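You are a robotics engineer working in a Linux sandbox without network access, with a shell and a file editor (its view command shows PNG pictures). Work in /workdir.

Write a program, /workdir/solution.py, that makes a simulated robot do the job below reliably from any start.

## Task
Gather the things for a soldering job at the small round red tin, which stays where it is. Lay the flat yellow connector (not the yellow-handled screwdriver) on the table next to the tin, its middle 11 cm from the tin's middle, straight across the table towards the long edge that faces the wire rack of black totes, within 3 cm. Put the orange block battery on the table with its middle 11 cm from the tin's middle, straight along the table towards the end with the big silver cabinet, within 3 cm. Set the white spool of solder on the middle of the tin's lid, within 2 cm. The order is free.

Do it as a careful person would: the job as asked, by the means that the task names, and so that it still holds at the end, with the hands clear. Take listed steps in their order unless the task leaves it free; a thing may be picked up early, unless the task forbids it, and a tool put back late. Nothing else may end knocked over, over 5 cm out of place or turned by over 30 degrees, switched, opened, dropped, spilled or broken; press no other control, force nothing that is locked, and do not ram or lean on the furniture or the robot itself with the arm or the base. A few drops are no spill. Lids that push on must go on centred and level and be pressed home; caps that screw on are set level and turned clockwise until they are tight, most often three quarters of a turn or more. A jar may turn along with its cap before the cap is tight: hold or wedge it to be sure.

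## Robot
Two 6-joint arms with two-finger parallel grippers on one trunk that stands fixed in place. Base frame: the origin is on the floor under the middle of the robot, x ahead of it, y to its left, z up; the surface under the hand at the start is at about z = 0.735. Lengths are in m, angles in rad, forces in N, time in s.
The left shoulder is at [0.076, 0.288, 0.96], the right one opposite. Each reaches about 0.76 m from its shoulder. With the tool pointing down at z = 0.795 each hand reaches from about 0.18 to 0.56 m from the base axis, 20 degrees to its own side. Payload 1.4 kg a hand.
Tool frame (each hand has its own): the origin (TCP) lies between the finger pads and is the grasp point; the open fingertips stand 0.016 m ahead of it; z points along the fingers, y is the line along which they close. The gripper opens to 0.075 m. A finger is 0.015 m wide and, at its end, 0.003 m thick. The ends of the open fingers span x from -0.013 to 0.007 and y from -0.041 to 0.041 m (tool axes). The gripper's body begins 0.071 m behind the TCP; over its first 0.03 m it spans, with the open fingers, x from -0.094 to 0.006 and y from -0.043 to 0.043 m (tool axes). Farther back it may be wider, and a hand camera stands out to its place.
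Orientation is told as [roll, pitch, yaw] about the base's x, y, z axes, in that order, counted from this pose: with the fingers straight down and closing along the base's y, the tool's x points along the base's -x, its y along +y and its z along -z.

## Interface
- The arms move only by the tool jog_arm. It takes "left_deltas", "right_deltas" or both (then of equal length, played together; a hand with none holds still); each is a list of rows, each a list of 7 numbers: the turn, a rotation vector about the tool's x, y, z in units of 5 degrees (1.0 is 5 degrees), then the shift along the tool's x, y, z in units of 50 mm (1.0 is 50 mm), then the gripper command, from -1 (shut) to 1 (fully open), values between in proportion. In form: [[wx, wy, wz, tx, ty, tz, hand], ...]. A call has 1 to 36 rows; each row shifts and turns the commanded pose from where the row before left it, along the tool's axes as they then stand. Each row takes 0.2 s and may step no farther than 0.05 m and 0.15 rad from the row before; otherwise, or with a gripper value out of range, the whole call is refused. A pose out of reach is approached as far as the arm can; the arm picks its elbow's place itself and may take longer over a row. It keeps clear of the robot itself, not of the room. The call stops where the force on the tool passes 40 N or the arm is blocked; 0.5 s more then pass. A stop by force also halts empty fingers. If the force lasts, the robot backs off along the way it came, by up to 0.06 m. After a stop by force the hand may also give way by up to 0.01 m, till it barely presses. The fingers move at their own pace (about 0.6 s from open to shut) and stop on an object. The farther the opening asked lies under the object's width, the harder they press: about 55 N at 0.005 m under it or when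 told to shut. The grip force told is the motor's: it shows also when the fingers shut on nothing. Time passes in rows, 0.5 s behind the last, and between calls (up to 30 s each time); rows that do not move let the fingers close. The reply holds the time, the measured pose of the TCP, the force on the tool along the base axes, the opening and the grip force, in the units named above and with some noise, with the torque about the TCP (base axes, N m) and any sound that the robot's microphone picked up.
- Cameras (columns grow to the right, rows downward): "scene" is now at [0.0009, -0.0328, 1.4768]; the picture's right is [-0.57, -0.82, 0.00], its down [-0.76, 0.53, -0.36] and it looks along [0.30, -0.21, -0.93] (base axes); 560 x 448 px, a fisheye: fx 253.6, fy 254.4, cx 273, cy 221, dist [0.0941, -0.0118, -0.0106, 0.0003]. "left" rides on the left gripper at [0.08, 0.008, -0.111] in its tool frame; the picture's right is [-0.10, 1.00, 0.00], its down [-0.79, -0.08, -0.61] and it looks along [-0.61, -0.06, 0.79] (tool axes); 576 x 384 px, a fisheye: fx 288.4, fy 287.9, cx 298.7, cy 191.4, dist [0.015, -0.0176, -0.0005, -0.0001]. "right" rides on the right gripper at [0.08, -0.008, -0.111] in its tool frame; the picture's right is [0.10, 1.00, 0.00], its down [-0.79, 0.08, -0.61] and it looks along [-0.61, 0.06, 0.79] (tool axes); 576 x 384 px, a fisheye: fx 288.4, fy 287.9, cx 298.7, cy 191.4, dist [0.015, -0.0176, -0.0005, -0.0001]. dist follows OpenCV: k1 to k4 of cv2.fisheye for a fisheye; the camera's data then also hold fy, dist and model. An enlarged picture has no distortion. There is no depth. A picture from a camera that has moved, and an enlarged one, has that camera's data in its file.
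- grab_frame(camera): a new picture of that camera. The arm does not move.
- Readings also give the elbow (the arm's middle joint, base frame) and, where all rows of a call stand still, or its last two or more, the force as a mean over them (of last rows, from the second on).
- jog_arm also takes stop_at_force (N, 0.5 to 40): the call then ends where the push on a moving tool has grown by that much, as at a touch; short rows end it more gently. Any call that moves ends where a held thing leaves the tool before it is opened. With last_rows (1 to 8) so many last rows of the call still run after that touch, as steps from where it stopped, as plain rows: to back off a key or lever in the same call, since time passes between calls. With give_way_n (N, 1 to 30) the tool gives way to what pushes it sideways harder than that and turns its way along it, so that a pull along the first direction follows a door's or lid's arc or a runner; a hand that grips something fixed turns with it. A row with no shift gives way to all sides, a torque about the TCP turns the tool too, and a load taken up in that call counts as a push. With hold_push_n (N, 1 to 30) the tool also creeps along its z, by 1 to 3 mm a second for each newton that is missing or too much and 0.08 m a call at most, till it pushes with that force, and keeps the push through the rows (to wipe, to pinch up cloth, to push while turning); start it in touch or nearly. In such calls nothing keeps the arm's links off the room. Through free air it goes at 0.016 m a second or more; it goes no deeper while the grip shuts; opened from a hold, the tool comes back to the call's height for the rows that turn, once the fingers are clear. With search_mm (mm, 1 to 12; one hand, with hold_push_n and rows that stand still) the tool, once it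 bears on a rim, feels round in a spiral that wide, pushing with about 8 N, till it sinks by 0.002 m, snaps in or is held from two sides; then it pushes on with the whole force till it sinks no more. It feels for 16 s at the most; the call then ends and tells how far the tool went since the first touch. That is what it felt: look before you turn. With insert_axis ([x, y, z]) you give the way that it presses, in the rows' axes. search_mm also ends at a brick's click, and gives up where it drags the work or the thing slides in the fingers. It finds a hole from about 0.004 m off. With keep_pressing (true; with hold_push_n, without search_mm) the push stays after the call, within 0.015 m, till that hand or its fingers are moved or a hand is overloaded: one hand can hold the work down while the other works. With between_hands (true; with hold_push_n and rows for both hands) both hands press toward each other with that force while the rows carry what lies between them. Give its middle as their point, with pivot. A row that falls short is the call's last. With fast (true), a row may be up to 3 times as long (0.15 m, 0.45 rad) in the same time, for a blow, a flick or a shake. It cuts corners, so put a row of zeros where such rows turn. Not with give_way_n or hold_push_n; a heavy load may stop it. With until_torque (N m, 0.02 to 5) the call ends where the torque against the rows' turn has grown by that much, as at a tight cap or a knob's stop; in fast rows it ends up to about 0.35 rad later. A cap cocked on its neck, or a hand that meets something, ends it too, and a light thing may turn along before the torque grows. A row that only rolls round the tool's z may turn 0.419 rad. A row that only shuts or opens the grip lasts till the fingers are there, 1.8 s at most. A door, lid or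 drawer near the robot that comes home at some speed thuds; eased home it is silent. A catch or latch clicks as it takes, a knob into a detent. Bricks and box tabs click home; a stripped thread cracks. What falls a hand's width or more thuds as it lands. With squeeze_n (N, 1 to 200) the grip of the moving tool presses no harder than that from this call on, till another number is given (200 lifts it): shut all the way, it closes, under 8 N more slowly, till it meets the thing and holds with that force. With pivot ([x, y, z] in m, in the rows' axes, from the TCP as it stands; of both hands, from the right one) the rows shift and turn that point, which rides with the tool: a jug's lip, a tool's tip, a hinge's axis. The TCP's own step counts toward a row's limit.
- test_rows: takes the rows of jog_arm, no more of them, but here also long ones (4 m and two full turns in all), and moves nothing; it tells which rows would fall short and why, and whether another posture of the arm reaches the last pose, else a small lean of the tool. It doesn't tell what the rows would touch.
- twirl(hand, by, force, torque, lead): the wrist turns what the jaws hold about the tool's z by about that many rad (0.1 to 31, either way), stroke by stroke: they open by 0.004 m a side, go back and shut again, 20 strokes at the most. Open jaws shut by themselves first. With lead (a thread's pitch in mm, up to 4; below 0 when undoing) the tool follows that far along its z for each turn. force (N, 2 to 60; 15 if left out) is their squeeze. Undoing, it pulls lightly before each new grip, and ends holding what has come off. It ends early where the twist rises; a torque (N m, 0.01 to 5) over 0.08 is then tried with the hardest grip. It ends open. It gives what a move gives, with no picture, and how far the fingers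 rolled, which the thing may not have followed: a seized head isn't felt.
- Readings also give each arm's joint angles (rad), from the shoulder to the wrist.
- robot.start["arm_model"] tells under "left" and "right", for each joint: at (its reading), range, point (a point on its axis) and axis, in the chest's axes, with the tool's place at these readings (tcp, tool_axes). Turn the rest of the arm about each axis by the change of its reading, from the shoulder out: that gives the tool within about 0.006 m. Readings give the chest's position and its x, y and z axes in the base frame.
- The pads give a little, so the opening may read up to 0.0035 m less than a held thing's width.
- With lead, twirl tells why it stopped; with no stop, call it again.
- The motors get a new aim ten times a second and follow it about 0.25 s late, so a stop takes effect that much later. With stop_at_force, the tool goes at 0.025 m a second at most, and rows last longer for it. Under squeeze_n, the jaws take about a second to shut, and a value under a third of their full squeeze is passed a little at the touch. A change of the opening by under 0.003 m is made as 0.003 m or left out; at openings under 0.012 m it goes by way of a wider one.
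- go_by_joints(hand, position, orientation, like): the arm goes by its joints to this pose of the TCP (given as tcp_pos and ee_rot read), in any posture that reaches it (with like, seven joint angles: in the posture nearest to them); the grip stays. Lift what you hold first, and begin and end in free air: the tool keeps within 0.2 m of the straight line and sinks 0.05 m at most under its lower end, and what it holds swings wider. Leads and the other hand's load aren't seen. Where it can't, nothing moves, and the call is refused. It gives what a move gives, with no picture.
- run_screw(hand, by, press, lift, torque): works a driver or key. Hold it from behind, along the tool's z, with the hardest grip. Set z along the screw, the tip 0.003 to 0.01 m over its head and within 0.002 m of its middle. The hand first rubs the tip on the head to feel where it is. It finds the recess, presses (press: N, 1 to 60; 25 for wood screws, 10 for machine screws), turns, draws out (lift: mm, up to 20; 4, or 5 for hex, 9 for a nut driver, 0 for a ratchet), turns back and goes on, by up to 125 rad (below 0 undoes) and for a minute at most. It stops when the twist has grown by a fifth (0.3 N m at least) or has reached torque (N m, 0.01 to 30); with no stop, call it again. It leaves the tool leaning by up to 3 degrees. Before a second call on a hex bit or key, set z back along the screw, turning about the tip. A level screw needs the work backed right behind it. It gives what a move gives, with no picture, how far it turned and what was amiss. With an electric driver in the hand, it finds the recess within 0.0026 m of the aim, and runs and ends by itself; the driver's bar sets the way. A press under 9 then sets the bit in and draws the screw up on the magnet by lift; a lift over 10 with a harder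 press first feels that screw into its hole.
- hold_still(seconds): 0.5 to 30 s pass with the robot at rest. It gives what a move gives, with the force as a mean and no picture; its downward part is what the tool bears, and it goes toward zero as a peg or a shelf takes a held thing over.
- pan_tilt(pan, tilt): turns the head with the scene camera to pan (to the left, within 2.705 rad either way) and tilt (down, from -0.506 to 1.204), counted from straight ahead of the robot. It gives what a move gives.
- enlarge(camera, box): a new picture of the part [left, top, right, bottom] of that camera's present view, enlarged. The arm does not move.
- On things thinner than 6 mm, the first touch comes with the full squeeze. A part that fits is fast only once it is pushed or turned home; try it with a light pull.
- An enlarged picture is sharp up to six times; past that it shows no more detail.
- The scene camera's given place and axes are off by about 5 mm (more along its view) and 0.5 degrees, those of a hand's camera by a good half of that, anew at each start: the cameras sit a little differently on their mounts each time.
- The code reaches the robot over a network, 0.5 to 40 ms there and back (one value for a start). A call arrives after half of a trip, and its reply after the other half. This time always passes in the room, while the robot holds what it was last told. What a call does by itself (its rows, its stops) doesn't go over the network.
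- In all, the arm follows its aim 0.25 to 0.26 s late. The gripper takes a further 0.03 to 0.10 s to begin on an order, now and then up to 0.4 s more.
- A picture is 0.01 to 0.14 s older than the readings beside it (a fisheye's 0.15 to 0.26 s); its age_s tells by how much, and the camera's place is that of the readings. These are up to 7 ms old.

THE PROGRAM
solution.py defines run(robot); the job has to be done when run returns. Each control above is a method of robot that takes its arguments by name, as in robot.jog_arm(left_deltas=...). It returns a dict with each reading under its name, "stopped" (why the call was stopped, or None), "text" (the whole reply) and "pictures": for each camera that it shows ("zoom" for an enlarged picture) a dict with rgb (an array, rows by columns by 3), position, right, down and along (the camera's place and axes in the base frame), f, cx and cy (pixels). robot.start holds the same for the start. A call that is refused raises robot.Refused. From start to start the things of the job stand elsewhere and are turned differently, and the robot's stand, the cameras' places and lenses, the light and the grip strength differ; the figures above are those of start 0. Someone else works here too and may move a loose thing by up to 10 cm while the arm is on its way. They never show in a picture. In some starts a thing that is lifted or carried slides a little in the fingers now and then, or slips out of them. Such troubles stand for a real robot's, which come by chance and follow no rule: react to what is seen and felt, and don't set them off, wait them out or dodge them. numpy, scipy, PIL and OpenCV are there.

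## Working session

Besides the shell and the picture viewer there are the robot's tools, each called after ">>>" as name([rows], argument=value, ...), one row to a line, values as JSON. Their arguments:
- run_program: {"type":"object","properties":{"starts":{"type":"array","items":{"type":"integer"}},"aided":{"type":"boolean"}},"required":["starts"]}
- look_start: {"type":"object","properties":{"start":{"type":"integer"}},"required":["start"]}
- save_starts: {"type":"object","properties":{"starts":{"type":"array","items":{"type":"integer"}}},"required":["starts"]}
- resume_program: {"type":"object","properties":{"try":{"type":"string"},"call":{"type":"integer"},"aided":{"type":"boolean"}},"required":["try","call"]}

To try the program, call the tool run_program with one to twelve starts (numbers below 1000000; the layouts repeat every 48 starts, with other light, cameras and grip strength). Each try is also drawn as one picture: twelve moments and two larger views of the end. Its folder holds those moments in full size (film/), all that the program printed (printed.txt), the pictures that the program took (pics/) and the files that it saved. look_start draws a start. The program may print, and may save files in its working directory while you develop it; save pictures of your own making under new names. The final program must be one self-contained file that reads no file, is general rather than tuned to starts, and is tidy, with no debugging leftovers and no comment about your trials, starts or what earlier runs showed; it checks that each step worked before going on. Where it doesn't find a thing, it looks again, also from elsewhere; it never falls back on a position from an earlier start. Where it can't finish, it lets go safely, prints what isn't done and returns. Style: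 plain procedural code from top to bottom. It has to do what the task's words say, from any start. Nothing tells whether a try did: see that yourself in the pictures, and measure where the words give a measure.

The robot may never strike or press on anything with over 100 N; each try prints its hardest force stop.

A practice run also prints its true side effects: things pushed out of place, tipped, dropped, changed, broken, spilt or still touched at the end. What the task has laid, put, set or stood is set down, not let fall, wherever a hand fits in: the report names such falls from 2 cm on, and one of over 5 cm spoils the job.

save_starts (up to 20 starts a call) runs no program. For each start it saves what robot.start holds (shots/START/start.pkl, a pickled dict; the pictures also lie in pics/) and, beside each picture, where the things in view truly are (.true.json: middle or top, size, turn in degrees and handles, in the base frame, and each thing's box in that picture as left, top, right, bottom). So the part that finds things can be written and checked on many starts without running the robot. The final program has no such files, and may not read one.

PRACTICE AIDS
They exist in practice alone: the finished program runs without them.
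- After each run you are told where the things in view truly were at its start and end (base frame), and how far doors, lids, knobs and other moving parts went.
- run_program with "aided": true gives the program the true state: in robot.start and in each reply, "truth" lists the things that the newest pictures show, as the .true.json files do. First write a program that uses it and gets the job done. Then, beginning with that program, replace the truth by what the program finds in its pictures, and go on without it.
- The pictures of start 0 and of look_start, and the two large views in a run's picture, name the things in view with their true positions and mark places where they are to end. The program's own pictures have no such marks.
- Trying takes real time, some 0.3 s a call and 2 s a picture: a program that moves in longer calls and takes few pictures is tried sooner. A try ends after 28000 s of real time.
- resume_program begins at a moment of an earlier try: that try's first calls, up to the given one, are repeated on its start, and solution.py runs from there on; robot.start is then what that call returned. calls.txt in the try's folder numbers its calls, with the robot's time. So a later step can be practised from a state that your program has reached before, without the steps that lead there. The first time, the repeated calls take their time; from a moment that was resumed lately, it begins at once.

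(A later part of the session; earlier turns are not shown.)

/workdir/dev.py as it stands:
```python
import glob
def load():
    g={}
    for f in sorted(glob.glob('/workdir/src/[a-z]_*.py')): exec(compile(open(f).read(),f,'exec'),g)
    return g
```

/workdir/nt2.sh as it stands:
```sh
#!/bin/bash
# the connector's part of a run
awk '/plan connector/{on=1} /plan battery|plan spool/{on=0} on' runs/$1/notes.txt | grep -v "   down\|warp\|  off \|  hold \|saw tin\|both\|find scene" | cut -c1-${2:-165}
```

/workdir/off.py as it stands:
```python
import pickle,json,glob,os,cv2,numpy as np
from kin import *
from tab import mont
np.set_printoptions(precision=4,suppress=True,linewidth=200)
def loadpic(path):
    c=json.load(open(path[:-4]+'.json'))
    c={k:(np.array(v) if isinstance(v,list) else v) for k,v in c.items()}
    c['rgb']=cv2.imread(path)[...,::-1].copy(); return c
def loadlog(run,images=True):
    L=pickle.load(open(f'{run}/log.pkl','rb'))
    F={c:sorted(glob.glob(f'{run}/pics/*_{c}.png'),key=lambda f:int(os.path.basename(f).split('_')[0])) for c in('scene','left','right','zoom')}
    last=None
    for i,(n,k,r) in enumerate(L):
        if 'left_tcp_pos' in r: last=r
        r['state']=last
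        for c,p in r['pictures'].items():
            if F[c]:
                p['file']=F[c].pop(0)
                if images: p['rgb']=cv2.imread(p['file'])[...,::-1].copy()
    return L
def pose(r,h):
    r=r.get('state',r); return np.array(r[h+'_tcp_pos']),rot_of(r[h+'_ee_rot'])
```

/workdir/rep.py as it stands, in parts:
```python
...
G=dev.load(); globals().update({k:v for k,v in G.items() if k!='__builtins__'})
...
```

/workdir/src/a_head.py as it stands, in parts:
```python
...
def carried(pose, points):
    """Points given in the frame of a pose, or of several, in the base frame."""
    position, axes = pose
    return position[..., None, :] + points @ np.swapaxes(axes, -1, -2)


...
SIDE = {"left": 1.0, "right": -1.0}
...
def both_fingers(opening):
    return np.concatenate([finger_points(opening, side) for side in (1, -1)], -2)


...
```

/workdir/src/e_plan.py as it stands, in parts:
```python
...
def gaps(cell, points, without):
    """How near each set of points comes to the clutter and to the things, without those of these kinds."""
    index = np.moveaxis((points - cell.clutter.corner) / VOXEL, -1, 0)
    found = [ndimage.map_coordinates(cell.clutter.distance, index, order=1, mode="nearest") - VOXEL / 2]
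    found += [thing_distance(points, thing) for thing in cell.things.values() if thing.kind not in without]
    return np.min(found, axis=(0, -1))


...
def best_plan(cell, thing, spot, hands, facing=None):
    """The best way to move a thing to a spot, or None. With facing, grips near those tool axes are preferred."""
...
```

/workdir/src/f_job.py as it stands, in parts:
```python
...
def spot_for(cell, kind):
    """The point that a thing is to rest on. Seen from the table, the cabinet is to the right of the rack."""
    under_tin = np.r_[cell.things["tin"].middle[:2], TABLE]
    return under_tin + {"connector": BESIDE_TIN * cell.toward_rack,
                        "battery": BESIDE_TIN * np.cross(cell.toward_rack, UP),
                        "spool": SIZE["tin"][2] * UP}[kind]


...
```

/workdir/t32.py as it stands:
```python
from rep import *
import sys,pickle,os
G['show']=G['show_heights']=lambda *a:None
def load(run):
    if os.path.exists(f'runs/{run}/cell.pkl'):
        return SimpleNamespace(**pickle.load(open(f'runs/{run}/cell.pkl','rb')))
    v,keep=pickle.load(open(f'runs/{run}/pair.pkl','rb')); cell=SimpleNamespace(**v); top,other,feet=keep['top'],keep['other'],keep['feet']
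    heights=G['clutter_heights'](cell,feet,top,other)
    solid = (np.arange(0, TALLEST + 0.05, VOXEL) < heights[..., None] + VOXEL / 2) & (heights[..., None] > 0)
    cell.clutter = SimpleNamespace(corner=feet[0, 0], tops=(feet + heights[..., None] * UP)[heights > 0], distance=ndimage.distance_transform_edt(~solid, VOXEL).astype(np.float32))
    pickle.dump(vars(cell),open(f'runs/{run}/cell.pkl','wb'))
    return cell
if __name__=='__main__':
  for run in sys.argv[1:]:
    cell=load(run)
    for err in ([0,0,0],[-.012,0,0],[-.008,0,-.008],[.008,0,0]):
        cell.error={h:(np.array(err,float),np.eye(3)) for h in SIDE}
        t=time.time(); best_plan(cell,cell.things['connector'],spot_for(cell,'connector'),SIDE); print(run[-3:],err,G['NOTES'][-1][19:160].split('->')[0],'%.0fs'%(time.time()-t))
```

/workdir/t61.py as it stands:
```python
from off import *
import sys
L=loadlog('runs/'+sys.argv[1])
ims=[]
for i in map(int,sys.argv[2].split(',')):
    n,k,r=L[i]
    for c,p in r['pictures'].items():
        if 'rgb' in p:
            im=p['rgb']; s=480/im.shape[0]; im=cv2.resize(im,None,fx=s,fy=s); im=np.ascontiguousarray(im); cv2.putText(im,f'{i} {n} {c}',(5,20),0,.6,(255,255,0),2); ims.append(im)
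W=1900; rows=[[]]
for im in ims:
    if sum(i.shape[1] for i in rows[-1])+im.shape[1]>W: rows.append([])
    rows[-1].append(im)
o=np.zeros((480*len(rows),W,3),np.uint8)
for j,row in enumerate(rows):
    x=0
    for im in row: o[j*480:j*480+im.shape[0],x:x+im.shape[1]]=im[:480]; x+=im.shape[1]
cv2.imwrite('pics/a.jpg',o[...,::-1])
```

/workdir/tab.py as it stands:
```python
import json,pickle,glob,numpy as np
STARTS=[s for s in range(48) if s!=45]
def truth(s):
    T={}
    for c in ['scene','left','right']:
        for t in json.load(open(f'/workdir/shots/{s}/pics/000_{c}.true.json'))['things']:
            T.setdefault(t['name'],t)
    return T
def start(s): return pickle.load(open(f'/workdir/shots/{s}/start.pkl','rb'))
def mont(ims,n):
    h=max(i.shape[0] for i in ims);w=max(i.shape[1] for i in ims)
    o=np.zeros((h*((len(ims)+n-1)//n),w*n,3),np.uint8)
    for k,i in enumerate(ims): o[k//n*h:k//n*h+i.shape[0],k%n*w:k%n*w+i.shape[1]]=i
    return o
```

```bash
cd /workdir && ./nt2.sh 065_start342 200 | head -70; ls runs/065_start342; cat rep.py t20.py
```

```text
[42] plan connector right cost 5.8 (place 0.7) [693.  -50.1 756.5] head -2 tilt 48 bank 14 pad [5.  1.1 8.9] open 56 gaps [13.4 24.3 19.4] spare 12 -> [511.7 -98.  759.3] head 22 tilt 44 bank 14
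[114] plan connector right cost 5.9 (place 1.0) [693.  -50.1 756.5] head -2 tilt 48 bank 14 pad [5.  1.1 8.9] open 56 gaps [16.1 23.2 19.4] spare 12 -> [511.  -98.3 756.5] head 22 tilt 48 bank 14
[117]   saw connector (0.5, 'colour', array([-9.4,  9.2, 17.7,  2.8, -2.4,  1.5,  1.9, -1.9,  0.5]))
[117]   saw connector (0.45, 'colour', array([-8.1,  9.7, 18. ,  2.6, -2. ,  1.6,  1.7, -1.9,  0.6]))
[117]   error [-9.4  9.2 17.7] [ 2.8 -2.4  1.5]
[117] plan connector right cost 8.2 (place 1.1) [684.6 -51.8 756.3] head -1 tilt 50 bank 14 pad [-5.  -1.1  8.8] open 56 gaps [ 9.2 16.1 15.6] spare 8 -> [ 502.1 -102.1  759.8] head 22 tilt 46 bank 14
[120]   saw connector (0.57, 'colour', array([-1.1, -0.4,  0.8,  0.4,  0.1,  0.2,  0.7,  0.8, -0.1]))
[120]   saw connector (0.58, 'colour', array([-1.1, -0.4,  0.8,  0.4,  0.1,  0.2,  0.7,  0.8, -0.1]))
[120]   error [-10.4   8.9  18.4] [ 3.2 -2.3  1.7]
[120]    ease [-87.3 -18.3  54.9] [-2.6 18.3  1. ] lead [-0.5 -3.2 -8.4] [-1.8  0.1  1.1] 
[121]    ease [-2.9 -2.4 -4.8] [-0.2  1.4 -0.3] lead [ 1.6 -1.4 -0.2] [ 1.3  0.6 -0.2] 
[122]    ease [-0.  -0.4 -2.2] [ 0.2  0.1 -0.1] lead [ 1.3 -1.2  1.7] [-2.7 -1.3  0.2] 
[124]   saw connector (0.21, 'colour', array([ 0.1, -1. , -1.8,  0.5, -0.2, -0.6, -0. ,  0.3,  3.1]))
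[124]   saw connector (0.25, 'colour', array([ 0.1, -1. , -1.8,  0.5, -0.2, -0.6, -0. ,  0.3,  3.1]))
[124]   unseen connector hidden
[124] plan connector right cost 8.7 (place 1.1) [685.2 -50.9 756.1] head -1 tilt 51 bank 14 pad [-5.  -1.1  8.8] open 56 gaps [ 7.5 14.8 11.9] spare 9 -> [ 508.  -108.1  759.5] head 62 tilt 47 bank 14
[125]    ease [-3.3 -2.5 33.5] [0.2 1.6 0.3] lead [ 0.1 -1.   1.2] [-0.4  0.3  0. ] 
[126]    ease [ 0.9 -0.5  8.5] [ 0.4 -0.6 -0.1] lead [-0.9 -0.6 -7.1] [-3.4 -2.   1.6] 
[127]    ease [ 0.1 -1.  -0. ] [ 0.1 -0.1  0. ] lead [-0.8  0.2 -5. ] [-4.3 -0.8  1.1] 
[129]   saw connector
[129]   unseen connector hidden
[129]    ease [ 0.1 -0.9 18.1] [ 0.1 -0.1  0. ] lead [-0.8  0.1 -5.1] [-3.5 -1.3  1.4] 
[130]    ease [-0.  -0.3  2. ] [-0.   0.  -0.1] lead [-0.9  0.3 -7. ] [-2.2 -0.8  1.5] 
[131]   lowered [ 2.3  0.6 -3.9] height -4.336808689942018e-14 spare 9.461209698169547 [3.6 0.4 1.5]
[132]   grip 0.0312 56.1
[135]   held at [684.1 -56.5 749.1] yaw -13   0.4
[135]   placing 1.6 [ 508.3 -106.1  755.5] head 62 tilt 47 bank 14
[138]   unseen tin hidden
[140]   held at [509.9 -99.2 854. ] yaw 50   0.4
[140]   placing 1.09 [ 508.3 -106.1  755.5] head 62 tilt 47 bank 14
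[140]    ease [-3.3 -2.1 65.8] [-1.3  1.7 -0.6] lead [ 3.3  2.1 13.9] [ 3.7  0.8 -3.7] 
[141]    ease [ 0.8  0.2 11.4] [ 0.1 -0.5  0.1] lead [4.2 2.1 2.5] [-0.4 -0.2 -0.5] 
[142]    ease [ 0.9 -0.1  5.8] [ 0.1 -0.8  0.2] lead [3.7 2.3 1.5] [0.7 0.1 0.4] 
[143]    ease [-1.5  0.5 -1.1] [0.2 0.2 0.3] lead [5.2 1.8 2.5] [-2.1  0.   0.2] 
[143]    ease [-1.5  0.5 20.9] [0.2 0.2 0.3] lead [5.2 1.8 2.5] [-2.1  0.   0.2] 
[144]    ease [-2.5  0.  -1.4] [0.2 0.8 0.2] lead [7.8 1.8 3.8] [-3.2  0.4  0. ] 
[145]    ease [ 1.4  0.9 -0.4] [ 0.4 -0.2  0.1] lead [6.4 0.8 4.3] [-1.7 -0.7 -1.3] 
[157]   touch [5.8 1.8 5.5]
[182] plan connector right cost 4.1 (place 2.3) [678.4 -59.3 753.7] head -1 tilt 48 bank 0 pad [-11.1   0.    6. ] open 54 gaps [55.3 47.7 21.8] spare 11 -> [503.8 -80.4 753.7] head -60 tilt 48 bank 0
[185]   saw connector (0.82, 'colour', array([-21.2,  10. ,  10.4,   3.4,  -5.7,   1.6,   4.3,  -2.1,   2.4]))
[185]   saw connector (0.82, 'colour', array([-21.2,  10. ,  10.4,   3.4,  -5.7,   1.6,   4.3,  -2.1,   2.4]))
[185]   error [-21.2  10.   10.4] [ 3.4 -5.7  1.6]
[185] plan connector right cost 9.8 (place 3.3) [671.5 -62.7 755.8] head 1 tilt 51 bank 14 pad [-22.2  -0.    8.5] open 54 gaps [41.1 61.  11.6] spare 7 -> [497.9 -71.8 760.3] head -60 tilt 47 bank 14
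[188]   saw connector (1.0, 'colour', array([ 0.8, -1.6,  0.6, -0.4, -0.3, -0.3, -0.2,  0.3, -0.2]))
[188]   error [-20.4   8.4  11. ] [ 3.  -6.   1.3]
[188]    ease [-89.9 -25.   51.1] [-4.7 18.3  0. ] lead [-0.7 -0.4 -6.1] [-1.1  0.1  0.4] 
[189]    ease [-2.4  1.9 -3. ] [0.8 0.6 0.2] lead [ 1.1 -2.7 -2. ] [-1.9 -0.6 -0.2] 
[191]   saw connector (0.99, 'colour', array([-8.1,  0.7,  8.1,  0.3,  0.3, -0.1,  1.9,  1. , -0.5]))
[191]   error [-28.5   9.1  19.1] [ 3.3 -5.7  1.2]
[191] plan connector right cost 12.0 (place 4.2) [674.1 -63.9 755.9] head 6 tilt 54 bank 14 pad [-21.4  -2.3   9. ] open 59 gaps [30.2 61.4  3.9] spare 7 -> [500.1 -71.2 760.4] head -64 tilt 50 bank 1
[192]    ease [-17.8   2.3  40. ] [ 0.8  3.9 -4.7] lead [ 1.2 -2.3 -1.9] [-2.4 -0.9  0.3] 
[193]    ease [ 2.  -0.8  5.6] [-0.1 -0.2 -0.7] lead [-1.  -1.6 -7.7] [-2.5 -0.8  1.9] 
[194]    ease [-2.  -0.7 -3.1] [-0.3  0.2  0.2] lead [ 0.9 -0.9 -4.6] [-11.   -4.6   2.2] 
[196]   saw connector (0.99, 'colour', array([-2. , -1.5,  3. , -0.6,  0.2, -0.1,  0.4,  0.3,  0.4]))
[196]   error [-30.6   7.7  22.2] [ 2.7 -5.4  1.1]
[196]    ease [-4.4 -2.3 18. ] [-0.9  0.4 -0.3] lead [ 0.8 -0.9 -4.7] [-12.   -3.9   2.3] 
[197]    ease [-0.3  0.5 -1.8] [-0.3  0.2  0. ] lead [ 0.8 -1.5 -2.9] [ 4.3  2.7 -0.1] 
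[198]   lowered [ 3.4  1.4 -1.9] height -3.729655473350135e-14 spare 5.629405117800634 [-1.5  0.8  2.3]
[199]   grip 0.025 56.2
[202]   held at [703.2 -68.1 758.6] yaw 0   0.49
[202]   placing 4.4 [503.4 -67.  765.6] head -64 tilt 45 bank 11
[205]   unseen tin hidden
[207]   held at [ 500.6 -114.5  861. ] yaw -66   0.45
[207]   placing 5.31 [483.1 -77.4 777.7] head -27 tilt 38 bank 3
[207]    ease [ 2.2 -2.1 62.3] [  0.5 -10.  -38.1] lead [1.5 0.9 5. ] [-0.7 -0.9 -0.7] 
[209]    ease [ 0.  -0.4 -0.2] [-0.7 -0.1 -0.5] lead [1.9 1.4 4.8] [ 2.7  2.7 -0.7] 
[209]    ease [ 0.  -0.4 21.8] [-0.7 -0.1 -0.5] lead [1.9 1.4 4.8] [ 2.7  2.7 -0.7] 
[210]    ease [ 3.5  2.8 11.2] [ 0.5 -1.2  0.3] lead [-1.5 -1.3 -6.3] [-0.3  0.5  1.7] 
[211]    ease [0.6 0.1 2.9] [ 0.6 -0.5  0.3] lead [-0.4 -0.  -3.8] [-2.5 -1.5  1.6] 
[219]   touch [ 5.2  2.3 16.2]
calls.txt
dbg_01_edge.jpg
dbg_02_bare.jpg
dbg_03_heights.jpg
dbg_04_bare.jpg
dbg_05_heights.jpg
dbg_06_bare.jpg
dbg_07_heights.jpg
dbg_08_bare.jpg
dbg_09_heights.jpg
dbg_10_bare.jpg
dbg_11_heights.jpg
film
film.png
fits.jpg
log.pkl
notes.txt
pics
printed.txt
sights.pkl
solution.py
import dev,os,sys,time,glob; from off import loadlog,mont
G=dev.load(); globals().update({k:v for k,v in G.items() if k!='__builtins__'})
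class Replay:
    def __init__(s,run,i=1):
        s.L=loadlog(run); s.i=i; s.start=s.L[0][2]; s.Refused=KeyError
        for n,k,r in s.L[:i]:
            for t in r.get('truth',[]): G['TRUTH'][t['name']]=t
    def __getattr__(s,n):
        def g(**k):
            if n=='enlarge':
                j=s.i; C=[]
                while j<len(s.L) and s.L[j][0] in('enlarge','grab_frame'):
                    if s.L[j][0]==n: C.append(s.L[j])
                    j+=1
                m,kk,r=min(C,key=lambda c:np.abs(np.array(c[1]['box'])-k['box']).sum())
            else:
                while s.L[s.i][0]!=n: s.i+=1
                m,kk,r=s.L[s.i]; s.i+=1
            for t in r.get('truth',[]): G['TRUTH'][t['name']]=t
            return r
        return g
def cell_at(run,i):
    """cell as it was after call i, with things from the truth unless given"""
    rb=Replay(run,i+1); cell=new_cell(rb); cell.readings=rb.L[i][2]['state']
    cell.command={h:read_pose(cell,h) for h in SIDE}
    return cell
from rep import *
import tab,sys,pickle
rows=[]
for run in sys.argv[1:]:
    f=f'runs/{run}/pair.pkl'
    s=int(run.split('start')[1])
    if not os.path.exists(f):
        rb=Replay('runs/'+run); cell=new_cell(rb)
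        L=rb.L; i=[i for i,(n,k,r) in enumerate(L) if n=='pan_tilt'][0]; rb.i=i; cell.readings=L[i-1][2]['state']; cell.command={h:read_pose(cell,h) for h in SIDE}
        survey(cell,['tin']); ahead=bearing_of(cell.things['tin'].middle); cell.home_pan=ahead-np.copysign(.6,ahead); cell.toward_rack=find_rack(cell)
        survey(cell,SIZE); keep={}; old=G['clutter_heights']
        def spy(cell,feet,top,other):
            keep.update(feet=feet,top=top,other=other); return old(cell,feet,top,other)
        G['clutter_heights']=spy; map_clutter(cell); G['clutter_heights']=old
        cell.robot=None; pickle.dump((vars(cell),keep),open(f,'wb'))
    v,keep=pickle.load(open(f,'rb')); cell=SimpleNamespace(**v); top,other=keep['top'],keep['other']
    T=tab.truth(s%48); c=cell.things['connector']; tc=np.array(T['thermocouple connector']['centre']); y=np.radians(T['thermocouple connector']['yaw']+90)
    off=c.middle-(tc-0.0045*level(y)); st=np.array(T['stepper motor']['centre'])+off
    free = top["seen"] & other["seen"] & ~behind_robot(cell, top); bare=bare_table(top,free,cell.things['tin'])
    H=stereo_heights(top,other,grown(bare,-8)); al=aligned(top,other,grown(bare,-8))
    px=to_pixels(top,st).astype(int); cut=np.s_[px[1]-70:px[1]+70,px[0]-70:px[0]+70]
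    hc=cv2.applyColorMap(np.clip(H[cut]/0.08*255,0,255).astype(np.uint8),cv2.COLORMAP_TURBO)[...,::-1]
    rows.append(np.vstack([np.clip(top['rgb'][cut]*1.5,0,255).astype(np.uint8),np.clip(al[cut]*1.5,0,255).astype(np.uint8),hc]))
    tops=cell.clutter.tops; near=tops[np.abs(tops-st)[:,:2].max(1)<.03]
    print(run,'offset',off*1000,'max',(near[:,2].max()-TABLE)*1000,'median',(np.median(near[:,2])-TABLE)*1000,len(near),'mean off',(near.mean(0)-st)[:2]*1000,'baseline',apart(top['position'],other['position'])*1000)
cv2.imwrite('pics/a.jpg',cv2.resize(np.hstack(rows),None,fx=2,fy=2,interpolation=cv2.INTER_NEAREST)[...,::-1])
```

```bash
cd /workdir && sed -n 112,136p runs/065_start342/calls.txt | cut -c1-120; python t61.py 065_start342 116,119,123,128,134 && python - <<'E'
import cv2
im=cv2.imread('/workdir/pics/a.jpg'); print(im.shape)
E
```

```text
112 174.7 s enlarge
113 174.7 s enlarge
114 195.6 s jog_arm
115 196.6 s hold_still
116 196.6 s enlarge
117 201.5 s jog_arm
118 202.5 s hold_still
119 202.5 s enlarge
120 208.3 s jog_arm
121 209.8 s jog_arm
122 210.8 s hold_still
123 210.8 s enlarge
124 215.6 s jog_arm
125 218.1 s jog_arm
126 219.6 s jog_arm
127 220.6 s hold_still
128 220.6 s enlarge
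129 222.6 s jog_arm
130 225.1 s jog_arm
131 226.0 s jog_arm
132 227.4 s jog_arm
133 228.4 s hold_still
134 228.4 s enlarge
135 236.3 s jog_arm
136 237.8 s jog_arm
(960, 1900, 3)
```

View /workdir/pics/a.jpg

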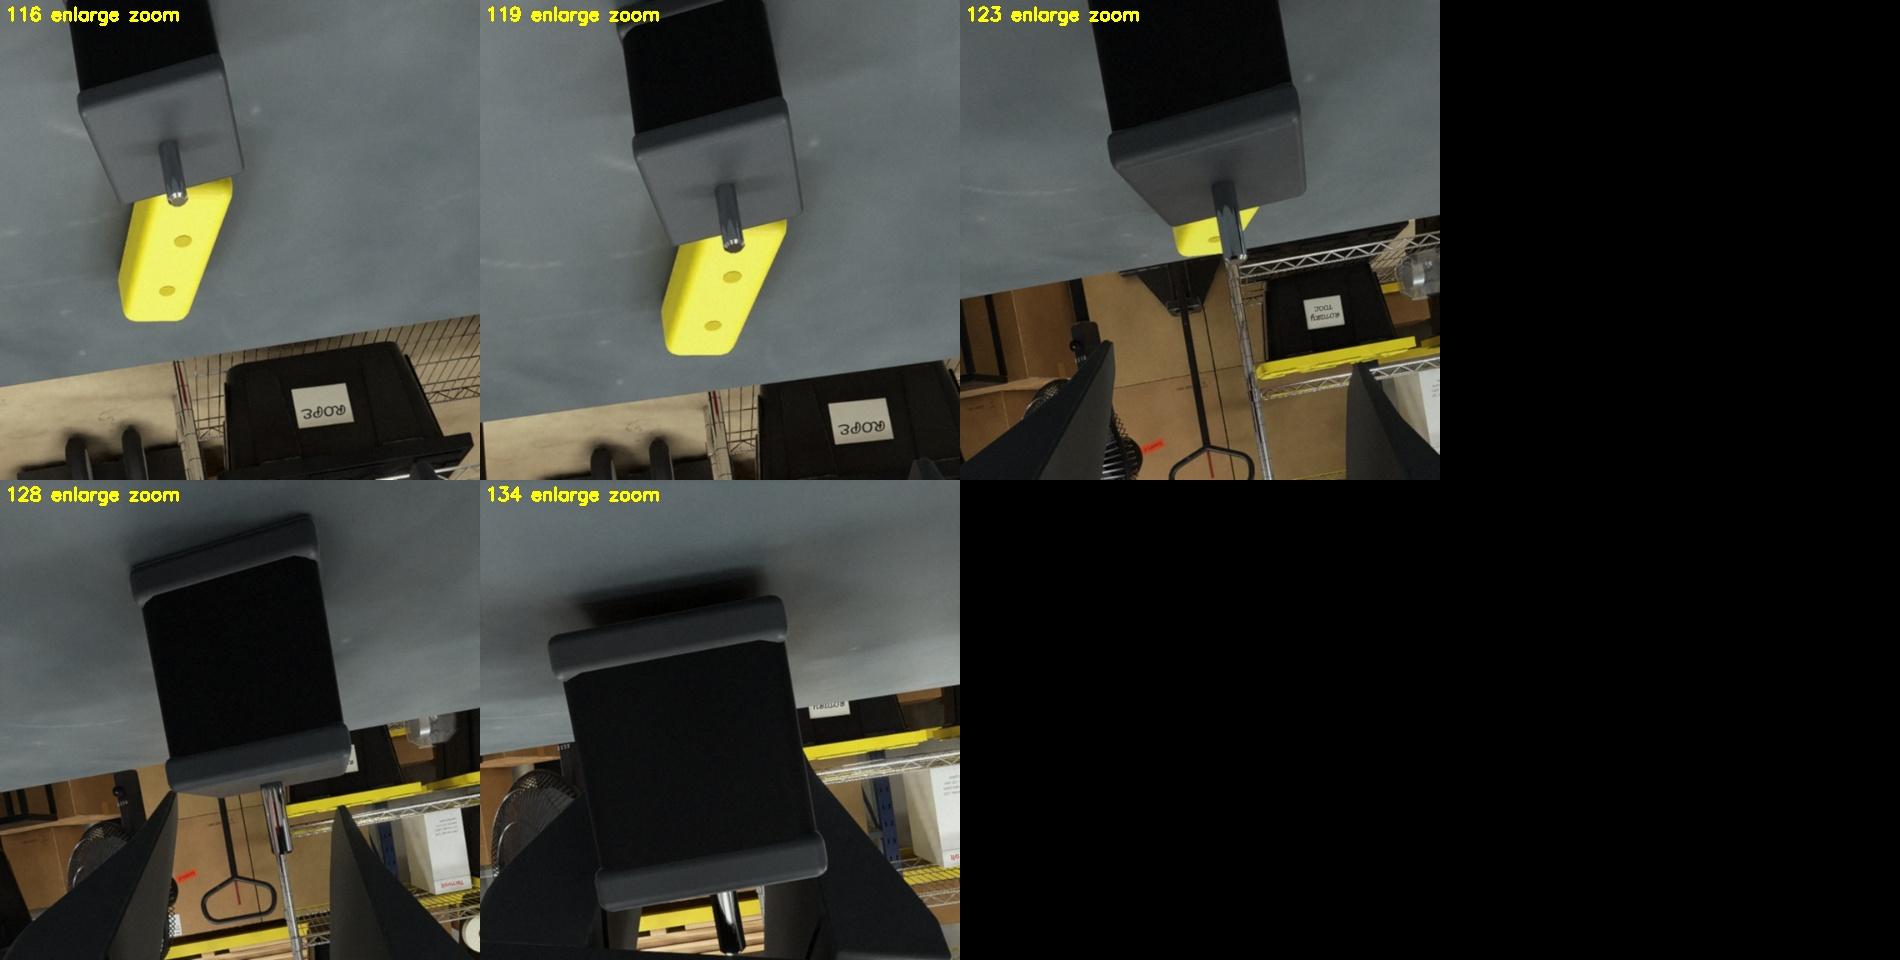

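```bash
cd /workdir && cat > t73.py <<'E'
import glob,re,collections
C=collections.Counter(); bad=[]
for f in sorted(glob.glob('runs/0[4-6]*/notes.txt')):
    kind=None; holds=[]; first=False
    for l in open(f):
        m=re.search(r'saw (\w+)',l)
        if m and m.group(1)!='tin': kind=m.group(1)
        if '  grip ' in l: first=True; holds=[]
        if '  hold ' in l: holds.append(float(l.split()[2]))
        if 'held at' in l:
            C[kind,first,'none' if not holds else 'low' if max(holds)<0.1 else 'mid' if max(holds)<0.4 else 'ok']+=1
            if not holds or max(holds)<0.1: bad.append((f.split('/')[1],kind,first,holds and max(holds),l.split()[0]))
            holds=[]; first=False
for k in sorted(C,key=str): print(k,C[k])
for b in bad: print(b)
E
python t73.py; cat src/z_dev.py | sed -n 1,135p | grep -n "def tell_plan" -A14
```

```text
('battery', False, 'ok') 121
('battery', True, 'mid') 3
('battery', True, 'ok') 118
('connector', False, 'mid') 4
('connector', False, 'none') 1
('connector', False, 'ok') 115
('connector', True, 'low') 3
('connector', True, 'mid') 10
('connector', True, 'none') 12
('connector', True, 'ok') 100
('spool', False, 'low') 2
('spool', False, 'mid') 12
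('spool', False, 'ok') 104
('spool', True, 'low') 2
('spool', True, 'mid') 9
('spool', True, 'ok') 112
('044_start150', 'connector', True, [], '[135]')
('045_start196', 'connector', True, [], '[123]')
('045_start202', 'connector', True, 0.06, '[125]')
('045_start220', 'connector', True, [], '[124]')
('046_start204', 'spool', True, -0.0, '[194]')
('049_start198', 'connector', True, [], '[134]')
('049_start219', 'spool', False, 0.07, '[234]')
('051_start242', 'spool', True, 0.06, '[290]')
('055_start198', 'connector', True, [], '[140]')
('056_start198', 'connector', True, [], '[134]')
('060_start288', 'connector', True, [], '[127]')
('060_start292', 'connector', True, [], '[174]')
('060_start298', 'connector', True, -0.02, '[126]')
('060_start298', 'connector', True, [], '[166]')
('060_start298', 'connector', True, 0.09, '[207]')
('064_start316', 'connector', True, [], '[127]')
('065_start294', 'connector', True, [], '[129]')
('065_start327', 'spool', False, 0.09, '[225]')
('065_start342', 'connector', True, [], '[135]')
('065_start342', 'connector', False, [], '[140]')
52:def tell_plan(cell, thing, plan):
53-    pose = pose_on(thing, plan.hold); h = plan.hand
54-    g = [gaps(cell, carried(pose, pts), [thing.kind]) for pts in (hand_points(h), both_fingers(plan.opening))]
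55-    low = carried(pose, hand_points(h))[:, 2].min() - TABLE
56-    pad = (pose[0] + pose[1] @ PAD - thing.middle) @ thing.axes
57-    return (f"{h} cost {plan.cost:.1f} (place {plan.note[0]:.1f}) {tell_pose(pose)} pad {pad * 1000} open {plan.opening * 1000:.0f} gaps {np.array(g + [low]) * 1000}"
58-            f" spare {joints_for(h, *as_read(cell, h, pose))[1] * 1000:.0f} -> {tell_pose(plan.note[1])}")
59-
60-
61-def true_height(thing):
62-    t = TRUTH.get(NAME[thing.kind])
63-    return f"dz {(thing.middle[2] - t['centre'][2]) * 1000:.1f} tilt {np.arccos(min(1, abs(thing.axes[2, 2]))) / DEGREE:.0f} truetilt {t.get('tilt')}" if t else ''
64-
65-
66-def draw_fit(sights):
```

```bash
cd /workdir && cp -r src src_before_width && ls runs/*/pair.pkl && python t20.py 065_start342 065_start294 064_start316 060_start292 2>&1 | tail -5 && cat > t74.py <<'E'
from t32 import *
for run in sys.argv[1:]:
    cell=load(run); c=cell.things['connector']
    for err in ([0,0,0],[-.012,0,.012],[-.025,0,.015]):
        cell.error={h:(np.array(err,float),np.eye(3)) for h in SIDE}
        p=best_plan(cell,c,spot_for(cell,'connector'),SIDE)
        if p is None: print(run,err,None); continue
        shut=[gaps(cell,carried((p.grip[0]+[dx,0,0],p.grip[1]),both_fingers(0.026)),['connector'])*1000 for dx in (0,-.01,-.02)]
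        print(run[-3:],err,G['NOTES'][-1][19:160].split('->')[0],'shut',np.round(shut,1))
E
python t74.py 065_start342 065_start294 064_start316 060_start292
```

```text
runs/020_start54/pair.pkl
runs/020_start58/pair.pkl
runs/020_start60/pair.pkl
runs/020_start62/pair.pkl
runs/020_start69/pair.pkl
runs/020_start76/pair.pkl
065_start342 offset [-12.9   4.1   0. ] max 56.732003898269156 median 47.76923503607411 62 mean off [-4.7  0.6] baseline 90.98054737140242
065_start294 offset [ 4.8 -2.6  0. ] max 52.578580687418494 median 44.79034889547007 57 mean off [-6.  1.] baseline 90.97527136535508
064_start316 offset [ 0.2 -0.2  0. ] max 61.190429061546595 median 46.94568416426426 57 mean off [-6.5  0.7] baseline 91.05059033306703
060_start292 offset [  4.8 -14.1   0. ] max 55.11194512851014 median 43.95263704733055 56 mean off [ 2.7 13.1] baseline 91.36569378054325
342 [0, 0, 0] right cost 5.8 (place 0.7) [693.  -50.1 756.5] head -2 tilt 48 bank 14 pad [5.  1.1 8.9] open 56 gaps [13.4 24.3 19.4] spare 12  shut [17.3 11.5  5.9]
342 [-0.012, 0, 0.012] right cost 7.1 (place 0.7) [687.9 -50.8 756. ] head 4 tilt 50 bank 14 pad [0.  0.  8.6] open 54 gaps [10.2 17.2 15.4] spare 9  shut [12.   7.   1.3]
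342 [-0.025, 0, 0.015] right cost 11.1 (place 0.9) [687.8 -50.7 755.6] head 4 tilt 53 bank 14 pad [0.  0.  8.5] open 54 gaps [ 7.9 14.3  7.8] spare 5  shut [ 8.8  3.5 -1.3]
294 [0, 0, 0] right cost 7.4 (place 0.7) [700.7 -57.8 756.6] head 4 tilt 48 bank 14 pad [-4.6 -1.5  9. ] open 57 gaps [10.6 19.8 19.5] spare 7  shut [14.   7.6  2.1]
294 [-0.012, 0, 0.012] right cost 10.2 (place 0.9) [691.  -58.4 757.1] head 4 tilt 50 bank 14 pad [-13.9  -4.5   9.7] open 63 gaps [ 6.3 16.2 16.5] spare 9  shut [ 6.9  1.4 -2.4]
294 [-0.025, 0, 0.015] right cost 15.5 (place 0.9) [686.1 -58.7 757.3] head 4 tilt 51 bank 14 pad [-18.6  -6.   10. ] open 66 gaps [ 3.8 13.6 13.1] spare 6  shut [ 3.2 -2.5 -2.5]
316 [0, 0, 0] right cost 8.7 (place 0.8) [695.6 -42.6 756.5] head 10 tilt 50 bank 14 pad [-4.1 -1.8  9. ] open 58 gaps [ 8.3 18.1 15.8] spare 10  shut [9.5 3.3 0.5]
316 [-0.012, 0, 0.012] right cost 12.4 (place 0.8) [691.1 -43.3 756.7] head 10 tilt 51 bank 14 pad [-8.3 -3.7  9.4] open 61 gaps [ 4.9 15.8 12.5] spare 7  shut [ 4.5 -1.1 -2.2]
316 [-0.025, 0, 0.015] right cost 18.4 (place 0.9) [686.6 -44.  756.9] head 10 tilt 52 bank 14 pad [-12.4  -5.5   9.8] open 65 gaps [ 3.  15.3  9.1] spare 4  shut [ 0.5 -0.2 -2.5]
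292 [0, 0, 0] right cost 17.6 (place 0.7) [702.2 -51.  760. ] head -2 tilt 48 bank 21 pad [-10.1  -2.1  12.4] open 58 gaps [ 5.8  3.  20.3] spare 12  shut [ 0.5  2.1 -1.4]
292 [-0.012, 0, 0.012] right cost 19.6 (place 0.8) [702.2 -50.9 759.5] head -2 tilt 51 bank 21 pad [-10.1  -2.1  12.3] open 58 gaps [ 2.9  3.  13.1] spare 7  shut [ 0.2 -0.3 -2.2]
292 [-0.025, 0, 0.015] right cost 26.3 (place 1.1) [702.7 -52.5 759.1] head 4 tilt 56 bank 21 pad [-9.3 -3.  12.5] open 60 gaps [1.7 2.5 1.2] spare 5  shut [ 1.3 -2.5 -2.5]
```

```bash
cd /workdir && python - <<'E'
import tab
for s in (4,6,28):
    T=tab.truth(s)
    for n in ('stepper motor','thermocouple connector'): print(s,n,{k:v for k,v in T[n].items() if k in('centre','yaw','size')})
E
cat src/d_survey.py
```

```text
4 stepper motor {'centre': [0.63, -0.055, 0.764], 'size': [0.035, 0.035, 0.058], 'yaw': -80.0}
4 thermocouple connector {'centre': [0.72, -0.038, 0.746], 'size': [0.026, 0.083, 0.022], 'yaw': -104.0}
6 stepper motor {'centre': [0.63, -0.055, 0.764], 'size': [0.035, 0.035, 0.058], 'yaw': -80.0}
6 thermocouple connector {'centre': [0.713, -0.055, 0.746], 'size': [0.026, 0.083, 0.022], 'yaw': -104.0}
28 stepper motor {'centre': [0.63, -0.055, 0.764], 'size': [0.035, 0.035, 0.058], 'yaw': -80.0}
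28 thermocouple connector {'centre': [0.712, -0.041, 0.746], 'size': [0.026, 0.083, 0.022], 'yaw': -104.0}


# ------------------------------------------------------- finding the things

HEAD_TILT = 0.85
STEREO_PAN = 1.2
VOXEL, GRID, TALLEST = 0.005, 260, 0.27


def head_view(cell, pan, tilt=HEAD_TILT):
    cell.readings = cell.robot.pan_tilt(pan=float(np.clip(pan, -2.7, 2.7)), tilt=tilt)
    return cell.robot.grab_frame(camera="scene")["pictures"]["scene"]


def hand_camera(cell, hand):
    """The hand's camera as it truly stands now, with its picture from the start."""
    (first, first_axes), (position, axes) = read_pose(cell, hand, cell.robot.start), true_pose(cell, hand)
    return moved_camera(cell.robot.start["pictures"][hand], position - first, axes @ first_axes.T, first)


def truly_placed(cell, name, picture):
    if name == "scene":
        return picture
    return moved_camera(picture, *cell.error[name], read_pose(cell, name)[0])


def enlarged(cell, name, camera, point, radius):
    """A new picture of what lies within a radius of a point."""
    size = np.array(camera["rgb"].shape[1::-1])
    half = np.clip(camera["f"] * radius / length(point - camera["position"]), 46, 150)
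    middle = np.clip(to_pixels(camera, point), half, size - half)
    box = [int(edge) for edge in (*(middle - half), *(middle + half))]
    return truly_placed(cell, name, cell.robot.enlarge(camera=name, box=box)["pictures"]["zoom"])


def behind_plate(camera):
    (middle, size), steps = PLATE, np.linspace(-0.5, 0.5, 30)
    return silhouette(camera, [middle + size * np.array(list(product(steps, steps, (-0.5, 0.5))))])


def behind_arms(cell, camera):
    parts = [corners(size) + middle for middle, size in BODY[1:]]
    for hand in SIDE:
        pose = true_pose(cell, hand)
        fingers = [carried(pose, finger_points(grip_width(cell, hand), side)) for side in (1, -1)]
        if length(camera["position"] - pose[0]) < 0.16:
            rail = carried(pose, corners([0.1, 0.09, 0.01]) + [-0.044, 0, -0.073])
            parts += fingers + [rail]
        else:
            links = np.r_[[SHOULDER[hand]], pose_for(hand, joints_at(cell, hand, pose))[2]]
            ball = block([0.08] * 3, 0.04)
            parts += [np.r_[start + ball, end + ball] for start, end in zip(links, links[1:])]
            parts.append(np.concatenate(fingers + [carried(pose, hand_points(hand))]))
    return grown(silhouette(camera, parts), int(0.014 * camera["f"]))


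def behind_robot(cell, camera):
    """Mask of the pixels that the robot may cover."""
    return behind_arms(cell, camera) | grown(behind_plate(camera), int(0.014 * camera["f"]))


def behind_others(cell, camera, kind, place):
    """Mask of the pixels where the plate, another thing or the clutter may hide this place."""
    eye = camera["position"]
    parts = [part for thing in cell.things.values() for part in shape_of(thing)
             if thing.kind != kind and length(thing.middle - eye) < length(place - eye)]
    if cell.clutter:
        tops = cell.clutter.tops
        tops = tops[(apart(tops, eye) < apart(place, eye) - 0.02) & (apart(tops, place) < 0.2)]
        parts += [corners([VOXEL, VOXEL, top[2] - TABLE]) + top - (top[2] - TABLE) / 2 * UP for top in tops]
    return snapped(camera, behind_plate(camera)) | grown(silhouette(camera, parts), int(0.003 * camera["f"]))


def hints(cell, view, kind):
    """Places within reach where a view shows a patch of the thing's colour, the likeliest first."""
    top = top_view([view], np.array([0.3, 0.0, TABLE]), 0.0, 0.0025, 800)
    reachable = np.minimum(*(apart(top["spots"], place) for place in SHOULDER.values())) < 0.9
    free = top["seen"] & reachable & ~grown(behind_robot(cell, top), -3)
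    expected = np.prod(np.sort(SIZE[kind])[1:]) / 0.0025 ** 2
    masks = colour_masks(top["rgb"] * free[..., None], kind)
    likeness, found, places = np.mean(masks, axis=0), [], []
    for mask in masks:
        for patch in patches(grown(grown(mask, -1), 1), 0.06 * expected):
            standing_out = likeness[patch].mean() - likeness[grown(patch, 6) & ~grown(patch, 2)].mean()
            found.append((0.15 * abs(np.log(patch.sum() / expected)) - standing_out, tuple(middle_pixel(patch))))
    for _, pixel in sorted(found):
        place = at_height(top["position"], to_rays(top, pixel), TABLE + 0.02)
        if all(apart(place, other) > 0.04 for other in places):
            places.append(place)
    return places[:12]


def find(cell, name, view, kind):
    """Look for a thing in a view, first where it was last. Tells whether it was found."""
    if kind == "tin" and "spool" in cell.things and cell.things["spool"].middle[2] > TABLE + SIZE["tin"][2]:
        return True  # The spool rests on it and hides it.
    last = [cell.things[kind].middle] if kind in cell.things else []
    best, best_score = None, 0.58
    for place in last + hints(cell, view, kind):
        if best_score > 0.8 or not in_view(view, place):
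            continue
        close = enlarged(cell, name, view, place, 0.1)
        hidden = behind_arms(cell, close) | behind_others(cell, close, kind, place)
        for outline in outlines(close, kind, place, 0.08, hidden):
            fits = [resting_fit(outline, kind, TABLE)]
            if kind == "spool" and "tin" in cell.things:
                score, thing = resting_fit(outline, kind, TABLE + SIZE["tin"][2])
                if thing and apart(thing.middle, cell.things["tin"].middle) < 0.035:
                    fits.append((score, thing))
            for score, thing in fits:
                if kind == "spool" and score > 0.3:
                    score = max([score] + [match(edges, thing) for edges in edge_outlines(close, thing, hidden)])
                if score > best_score:
                    best, best_score = thing, score
    say('find', name, kind, best and describe(cell, best), round(best_score, 2), level=1 if best else 0)  #dev
    if best:
        cell.things[kind] = best
    return best is not None


def search_by_hand(cell, kinds):
    """Look round with the hands, also under the plate. Their readings are off, so the nearest sight counts."""
    sights = []
    for hand, turn in product(SIDE, (-1.85, 1.85)):
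        inward = -SIDE[hand] * INWARD
        pose = SHOULDER[hand] + 0.3 * level(inward) + 0.02 * UP, tool_axes(inward + turn, -15 * DEGREE)
        travel(cell, hand, way_in(cell, hand, pose))
        if "tin" in cell.things:
            correct_hand(cell, hand, ["tin"], 1)
        view = truly_placed(cell, hand, cell.robot.grab_frame(camera=hand)["pictures"][hand])
        sights += [(cell.things.pop(kind), view["position"]) for kind in kinds if find(cell, hand, view, kind)]
        park(cell, hand)
    for thing, _ in sorted(sights, key=lambda sight: -apart(sight[0].middle, sight[1])):
        cell.things[thing.kind] = thing


def survey(cell, kinds):
    """Find these things with the head from several sides, then with the hands. Tells which are missing."""
    missing = list(kinds)
    for pan in cell.home_pan, -0.8, 0.8:
        if missing:
            view = head_view(cell, pan)
            missing = [kind for kind in missing if not find(cell, "scene", view, kind)]
    if missing:
        cell.things = {kind: thing for kind, thing in cell.things.items() if kind not in missing}
        search_by_hand(cell, missing)
    return [kind for kind in missing if kind not in cell.things]


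# ----------------------------------------------- the table and its clutter

def bare_table(top, free, tin):
    """Mask of the pixels of a top view that show the bare table: its colour, and no edges."""
    pixel = (top["position"][2] - TABLE) / top["f"]
    shades = cv2.GaussianBlur(np.log(top["rgb"] + np.float32(8)), (0, 0), 1.2)
    shades -= np.median(shades[free & (apart(top["spots"], tin.middle) < 0.25)], axis=0)
    light = shades.mean(-1)
    like = free & (np.abs(shades - light[..., None]).max(-1) < 0.09) & (light > -0.55) & (light < 0.7)
    like &= ndimage.gaussian_gradient_magnitude(light, 1.0) < 0.03
    inner = grown(like, -int(0.007 / pixel))
    return like & grown(np.any(patches(inner, (0.12 / pixel) ** 2), axis=0), int(0.008 / pixel))


def across_table(cell):
    """The bearing square to the table's long edges, one way or the other."""
    tin = cell.things["tin"]
    top = top_view([head_view(cell, bearing_of(tin.middle))], tin.middle, 0.0, 0.003, 600)
    free = top["seen"] & ~behind_robot(cell, top)
    whole = ndimage.binary_fill_holes(bare_table(top, free, tin))
    edge = top["spots"][whole & ~grown(whole, -1) & grown(free, -4)]
    bearings = np.arange(720) * np.pi / 720
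    lines = ((edge - tin.middle) @ level(bearings).T / 0.002 + 1000).astype(int)
    votes = [np.convolve(np.bincount(line), [1, 2, 2, 1]).max() for line in lines.T]
    show('edge', top["rgb"], whole & ~grown(whole, -1) & grown(free, -4), ~free)  #dev
    return bearings[np.argmax(votes)]


def find_rack(cell):
    """The way across the table toward the rack: the side with the totes' yellow lids."""
    across = across_table(cell)
    for tilt in 0.45, 0.15:
        lids = []
        for bearing in across, across - np.pi:
            view = head_view(cell, bearing, tilt)
            hue, strength, value = hue_strength_value(view["rgb"])
            yellow = (hue > 45) & (hue < 70) & (strength > 0.5) & (value > 0.3)
            lids.append((yellow & (pixel_rays(view) @ level(bearing) > 0.75)).sum())
        say('rack', np.round(across / DEGREE, 1), lids)  #dev
        if max(lids) > 100 + 3 * min(lids):
            return level(across - np.pi * np.argmax(lids))
    raise Setback("the rack of totes was not found")


def aligned(top, other, bare):
    """The other top view's picture, laid onto this one by the grain of the bare table."""
    grains = []
    for rgb in top["rgb"], other["rgb"]:
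        light = np.log(rgb.mean(-1, dtype=np.float32) + 20)
        grains.append(np.clip(cv2.GaussianBlur(light, (0, 0), 1.5) - cv2.GaussianBlur(light, (0, 0), 7), -0.02, 0.02))
    likeness = cv2.matchTemplate(np.pad(grains[1] * bare, 20), grains[0] * bare, cv2.TM_CCORR)
    warp = np.eye(3, dtype=np.float32)
    warp[:2, 2] = np.array(cv2.minMaxLoc(likeness)[3]) - 20
    stop = cv2.TERM_CRITERIA_COUNT | cv2.TERM_CRITERIA_EPS, 30, 1e-4
    try:
        warp = cv2.findTransformECC(*grains, warp.copy(), cv2.MOTION_HOMOGRAPHY, stop, bare.astype(np.uint8), 1)[1]
    except cv2.error:
        print("The two views of the table are matched by a shift only.")
    say('warp', warp.ravel(), level=1)  #dev
    return cv2.warpPerspective(other["rgb"], warp, bare.shape[::-1], flags=cv2.INTER_CUBIC | cv2.WARP_INVERSE_MAP)


def stereo_heights(top, other, bare):
    """For each pixel of a top view, how high over the table the two views put it."""
    pair = [cv2.GaussianBlur(np.clip((np.log(rgb + np.float32(20)) - 3) * 95, 0, 255), (0, 0), 0.7).astype(np.uint8)
            for rgb in (top["rgb"], aligned(top, other, bare))]
    matcher = cv2.StereoSGBM_create(minDisparity=-4, numDisparities=32, blockSize=5, P1=200, P2=2400,
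                                    mode=cv2.STEREO_SGBM_MODE_HH)
    depth = top["position"][2] - TABLE
    slip = cv2.medianBlur(np.maximum(matcher.compute(*pair), 0).astype(np.float32), 5) / 16 * depth / top["f"]
    return depth * slip / (apart(top["position"], other["position"]) + slip)


def stereo_scale(cell, top, heights):
    """How the measured heights of the known things compare with their true ones."""
    ratios = []
    for points in map(surface, cell.things.values()):
        tallest = points[:, 2].max()
        face = silhouette(top, [points[points[:, 2] > tallest - 0.003]])
        ratios += [np.median(heights[face]) / (tallest - TABLE)] if face.any() else []
    return np.clip(np.median(ratios), 0.7, 1.3)


def column_heights(top, feet, mask):
    """How tall a column on each foot could be without leaving a mask of the top view."""
    heights, standing = np.zeros(feet.shape[:2]), np.ones(feet.shape[:2], bool)
    for height in np.arange(0.002, TALLEST, 0.003):
        pixels = to_pixels(top, feet + height * UP).round().astype(int).clip(0, len(mask) - 1)
        standing &= mask[pixels[..., 1], pixels[..., 0]]
        heights[standing] = height
    return heights


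def clutter_heights(cell, feet, top, other):
    """The clutter's height on each foot of a grid.

    Small things are measured by stereo. Large ones are too plain for that,
    and are taken to be as tall as they could be.
    """
    eye = top["position"]
    free = top["seen"] & other["seen"] & ~behind_robot(cell, top)
    bare = bare_table(top, free, cell.things["tin"])
    own = grown(silhouette(top, [part for thing in cell.things.values() for part in shape_of(thing)]), 7)
    if "connector" in cell.things:
        grey = hue_strength_value(top["rgb"])[1] < 0.25
        own &= ~(grey & grown(silhouette(top, shape_of(cell.things["connector"])), -2))

    edges = np.percentile(top["spots"][bare] @ cell.toward_rack, [0.1, 99.9])

    def on_table(points):
        return np.abs(points @ cell.toward_rack - edges.mean()) < np.ptp(edges) / 2 - 0.015

    small = grown(~bare, -3) & free & ~own & on_table(top["spots"])
    rise = stereo_heights(top, other, grown(bare, -8))
    rise = rise[small] / stereo_scale(cell, top, rise)
    points = eye + (top["spots"][small] - eye) * (1 - rise[:, None] / (eye[2] - TABLE))
    index = tuple(((points - feet[0, 0]) / VOXEL).round().astype(int)[:, :2].clip(0, GRID - 1).T)
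    heights, support = np.zeros((2, GRID, GRID))
    np.maximum.at(heights, index, rise)
    np.add.at(support, index, 1)
    heights = np.minimum(heights * (support > 5), column_heights(top, feet, grown(~bare, 1)))
    heights = ndimage.median_filter(ndimage.grey_closing(heights, 3), 3)

    large = grown(grown(~bare & ~own, -45), 45)
    in_sight = (column_heights(top, feet, free) > 0) & on_table(feet)
    heights = np.maximum(heights, ndimage.grey_opening(column_heights(top, feet, large) * in_sight, 5))
    heights[heights < 0.008] = 0
    for thing in cell.things.values():
        heights[thing_distance(feet + (thing.middle[2] - TABLE) * UP, thing) < 0.006] = 0
    show('bare', top["rgb"], small, ~free)  #dev
    return heights


def map_clutter(cell):
    """Measure what else stands on the table, and how far each point above the table is from it."""
    tin = cell.things["tin"].middle
    middle = np.mean([thing.middle for thing in cell.things.values()], axis=0)
    ahead = bearing_of(tin)
    tiles = [middle + 0.24 * level(ahead + (quarter + 0.5) * np.pi / 2) for quarter in range(4)]
    views = []
    for pan in cell.home_pan + np.copysign(STEREO_PAN, ahead - cell.home_pan), cell.home_pan:
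        view = head_view(cell, pan)
        views.insert(0, [view] + [enlarged(cell, "scene", view, tile, 0.23) for tile in tiles])
    baseline = bearing_of(views[1][0]["position"] - views[0][0]["position"])
    offsets = (np.stack(np.indices((GRID, GRID)), -1) - GRID / 2) * VOXEL
    feet = np.dstack([tin[:2] + offsets, np.full((GRID, GRID), TABLE)])
    heights = clutter_heights(cell, feet, *(top_view(group, tin, baseline, 0.001, 1300) for group in views))
    solid = (np.arange(0, TALLEST + 0.05, VOXEL) < heights[..., None] + VOXEL / 2) & (heights[..., None] > 0)
    cell.clutter = SimpleNamespace(corner=feet[0, 0], tops=(feet + heights[..., None] * UP)[heights > 0],
                                   distance=ndimage.distance_transform_edt(~solid, VOXEL).astype(np.float32))
    show_heights(heights)  #dev
```

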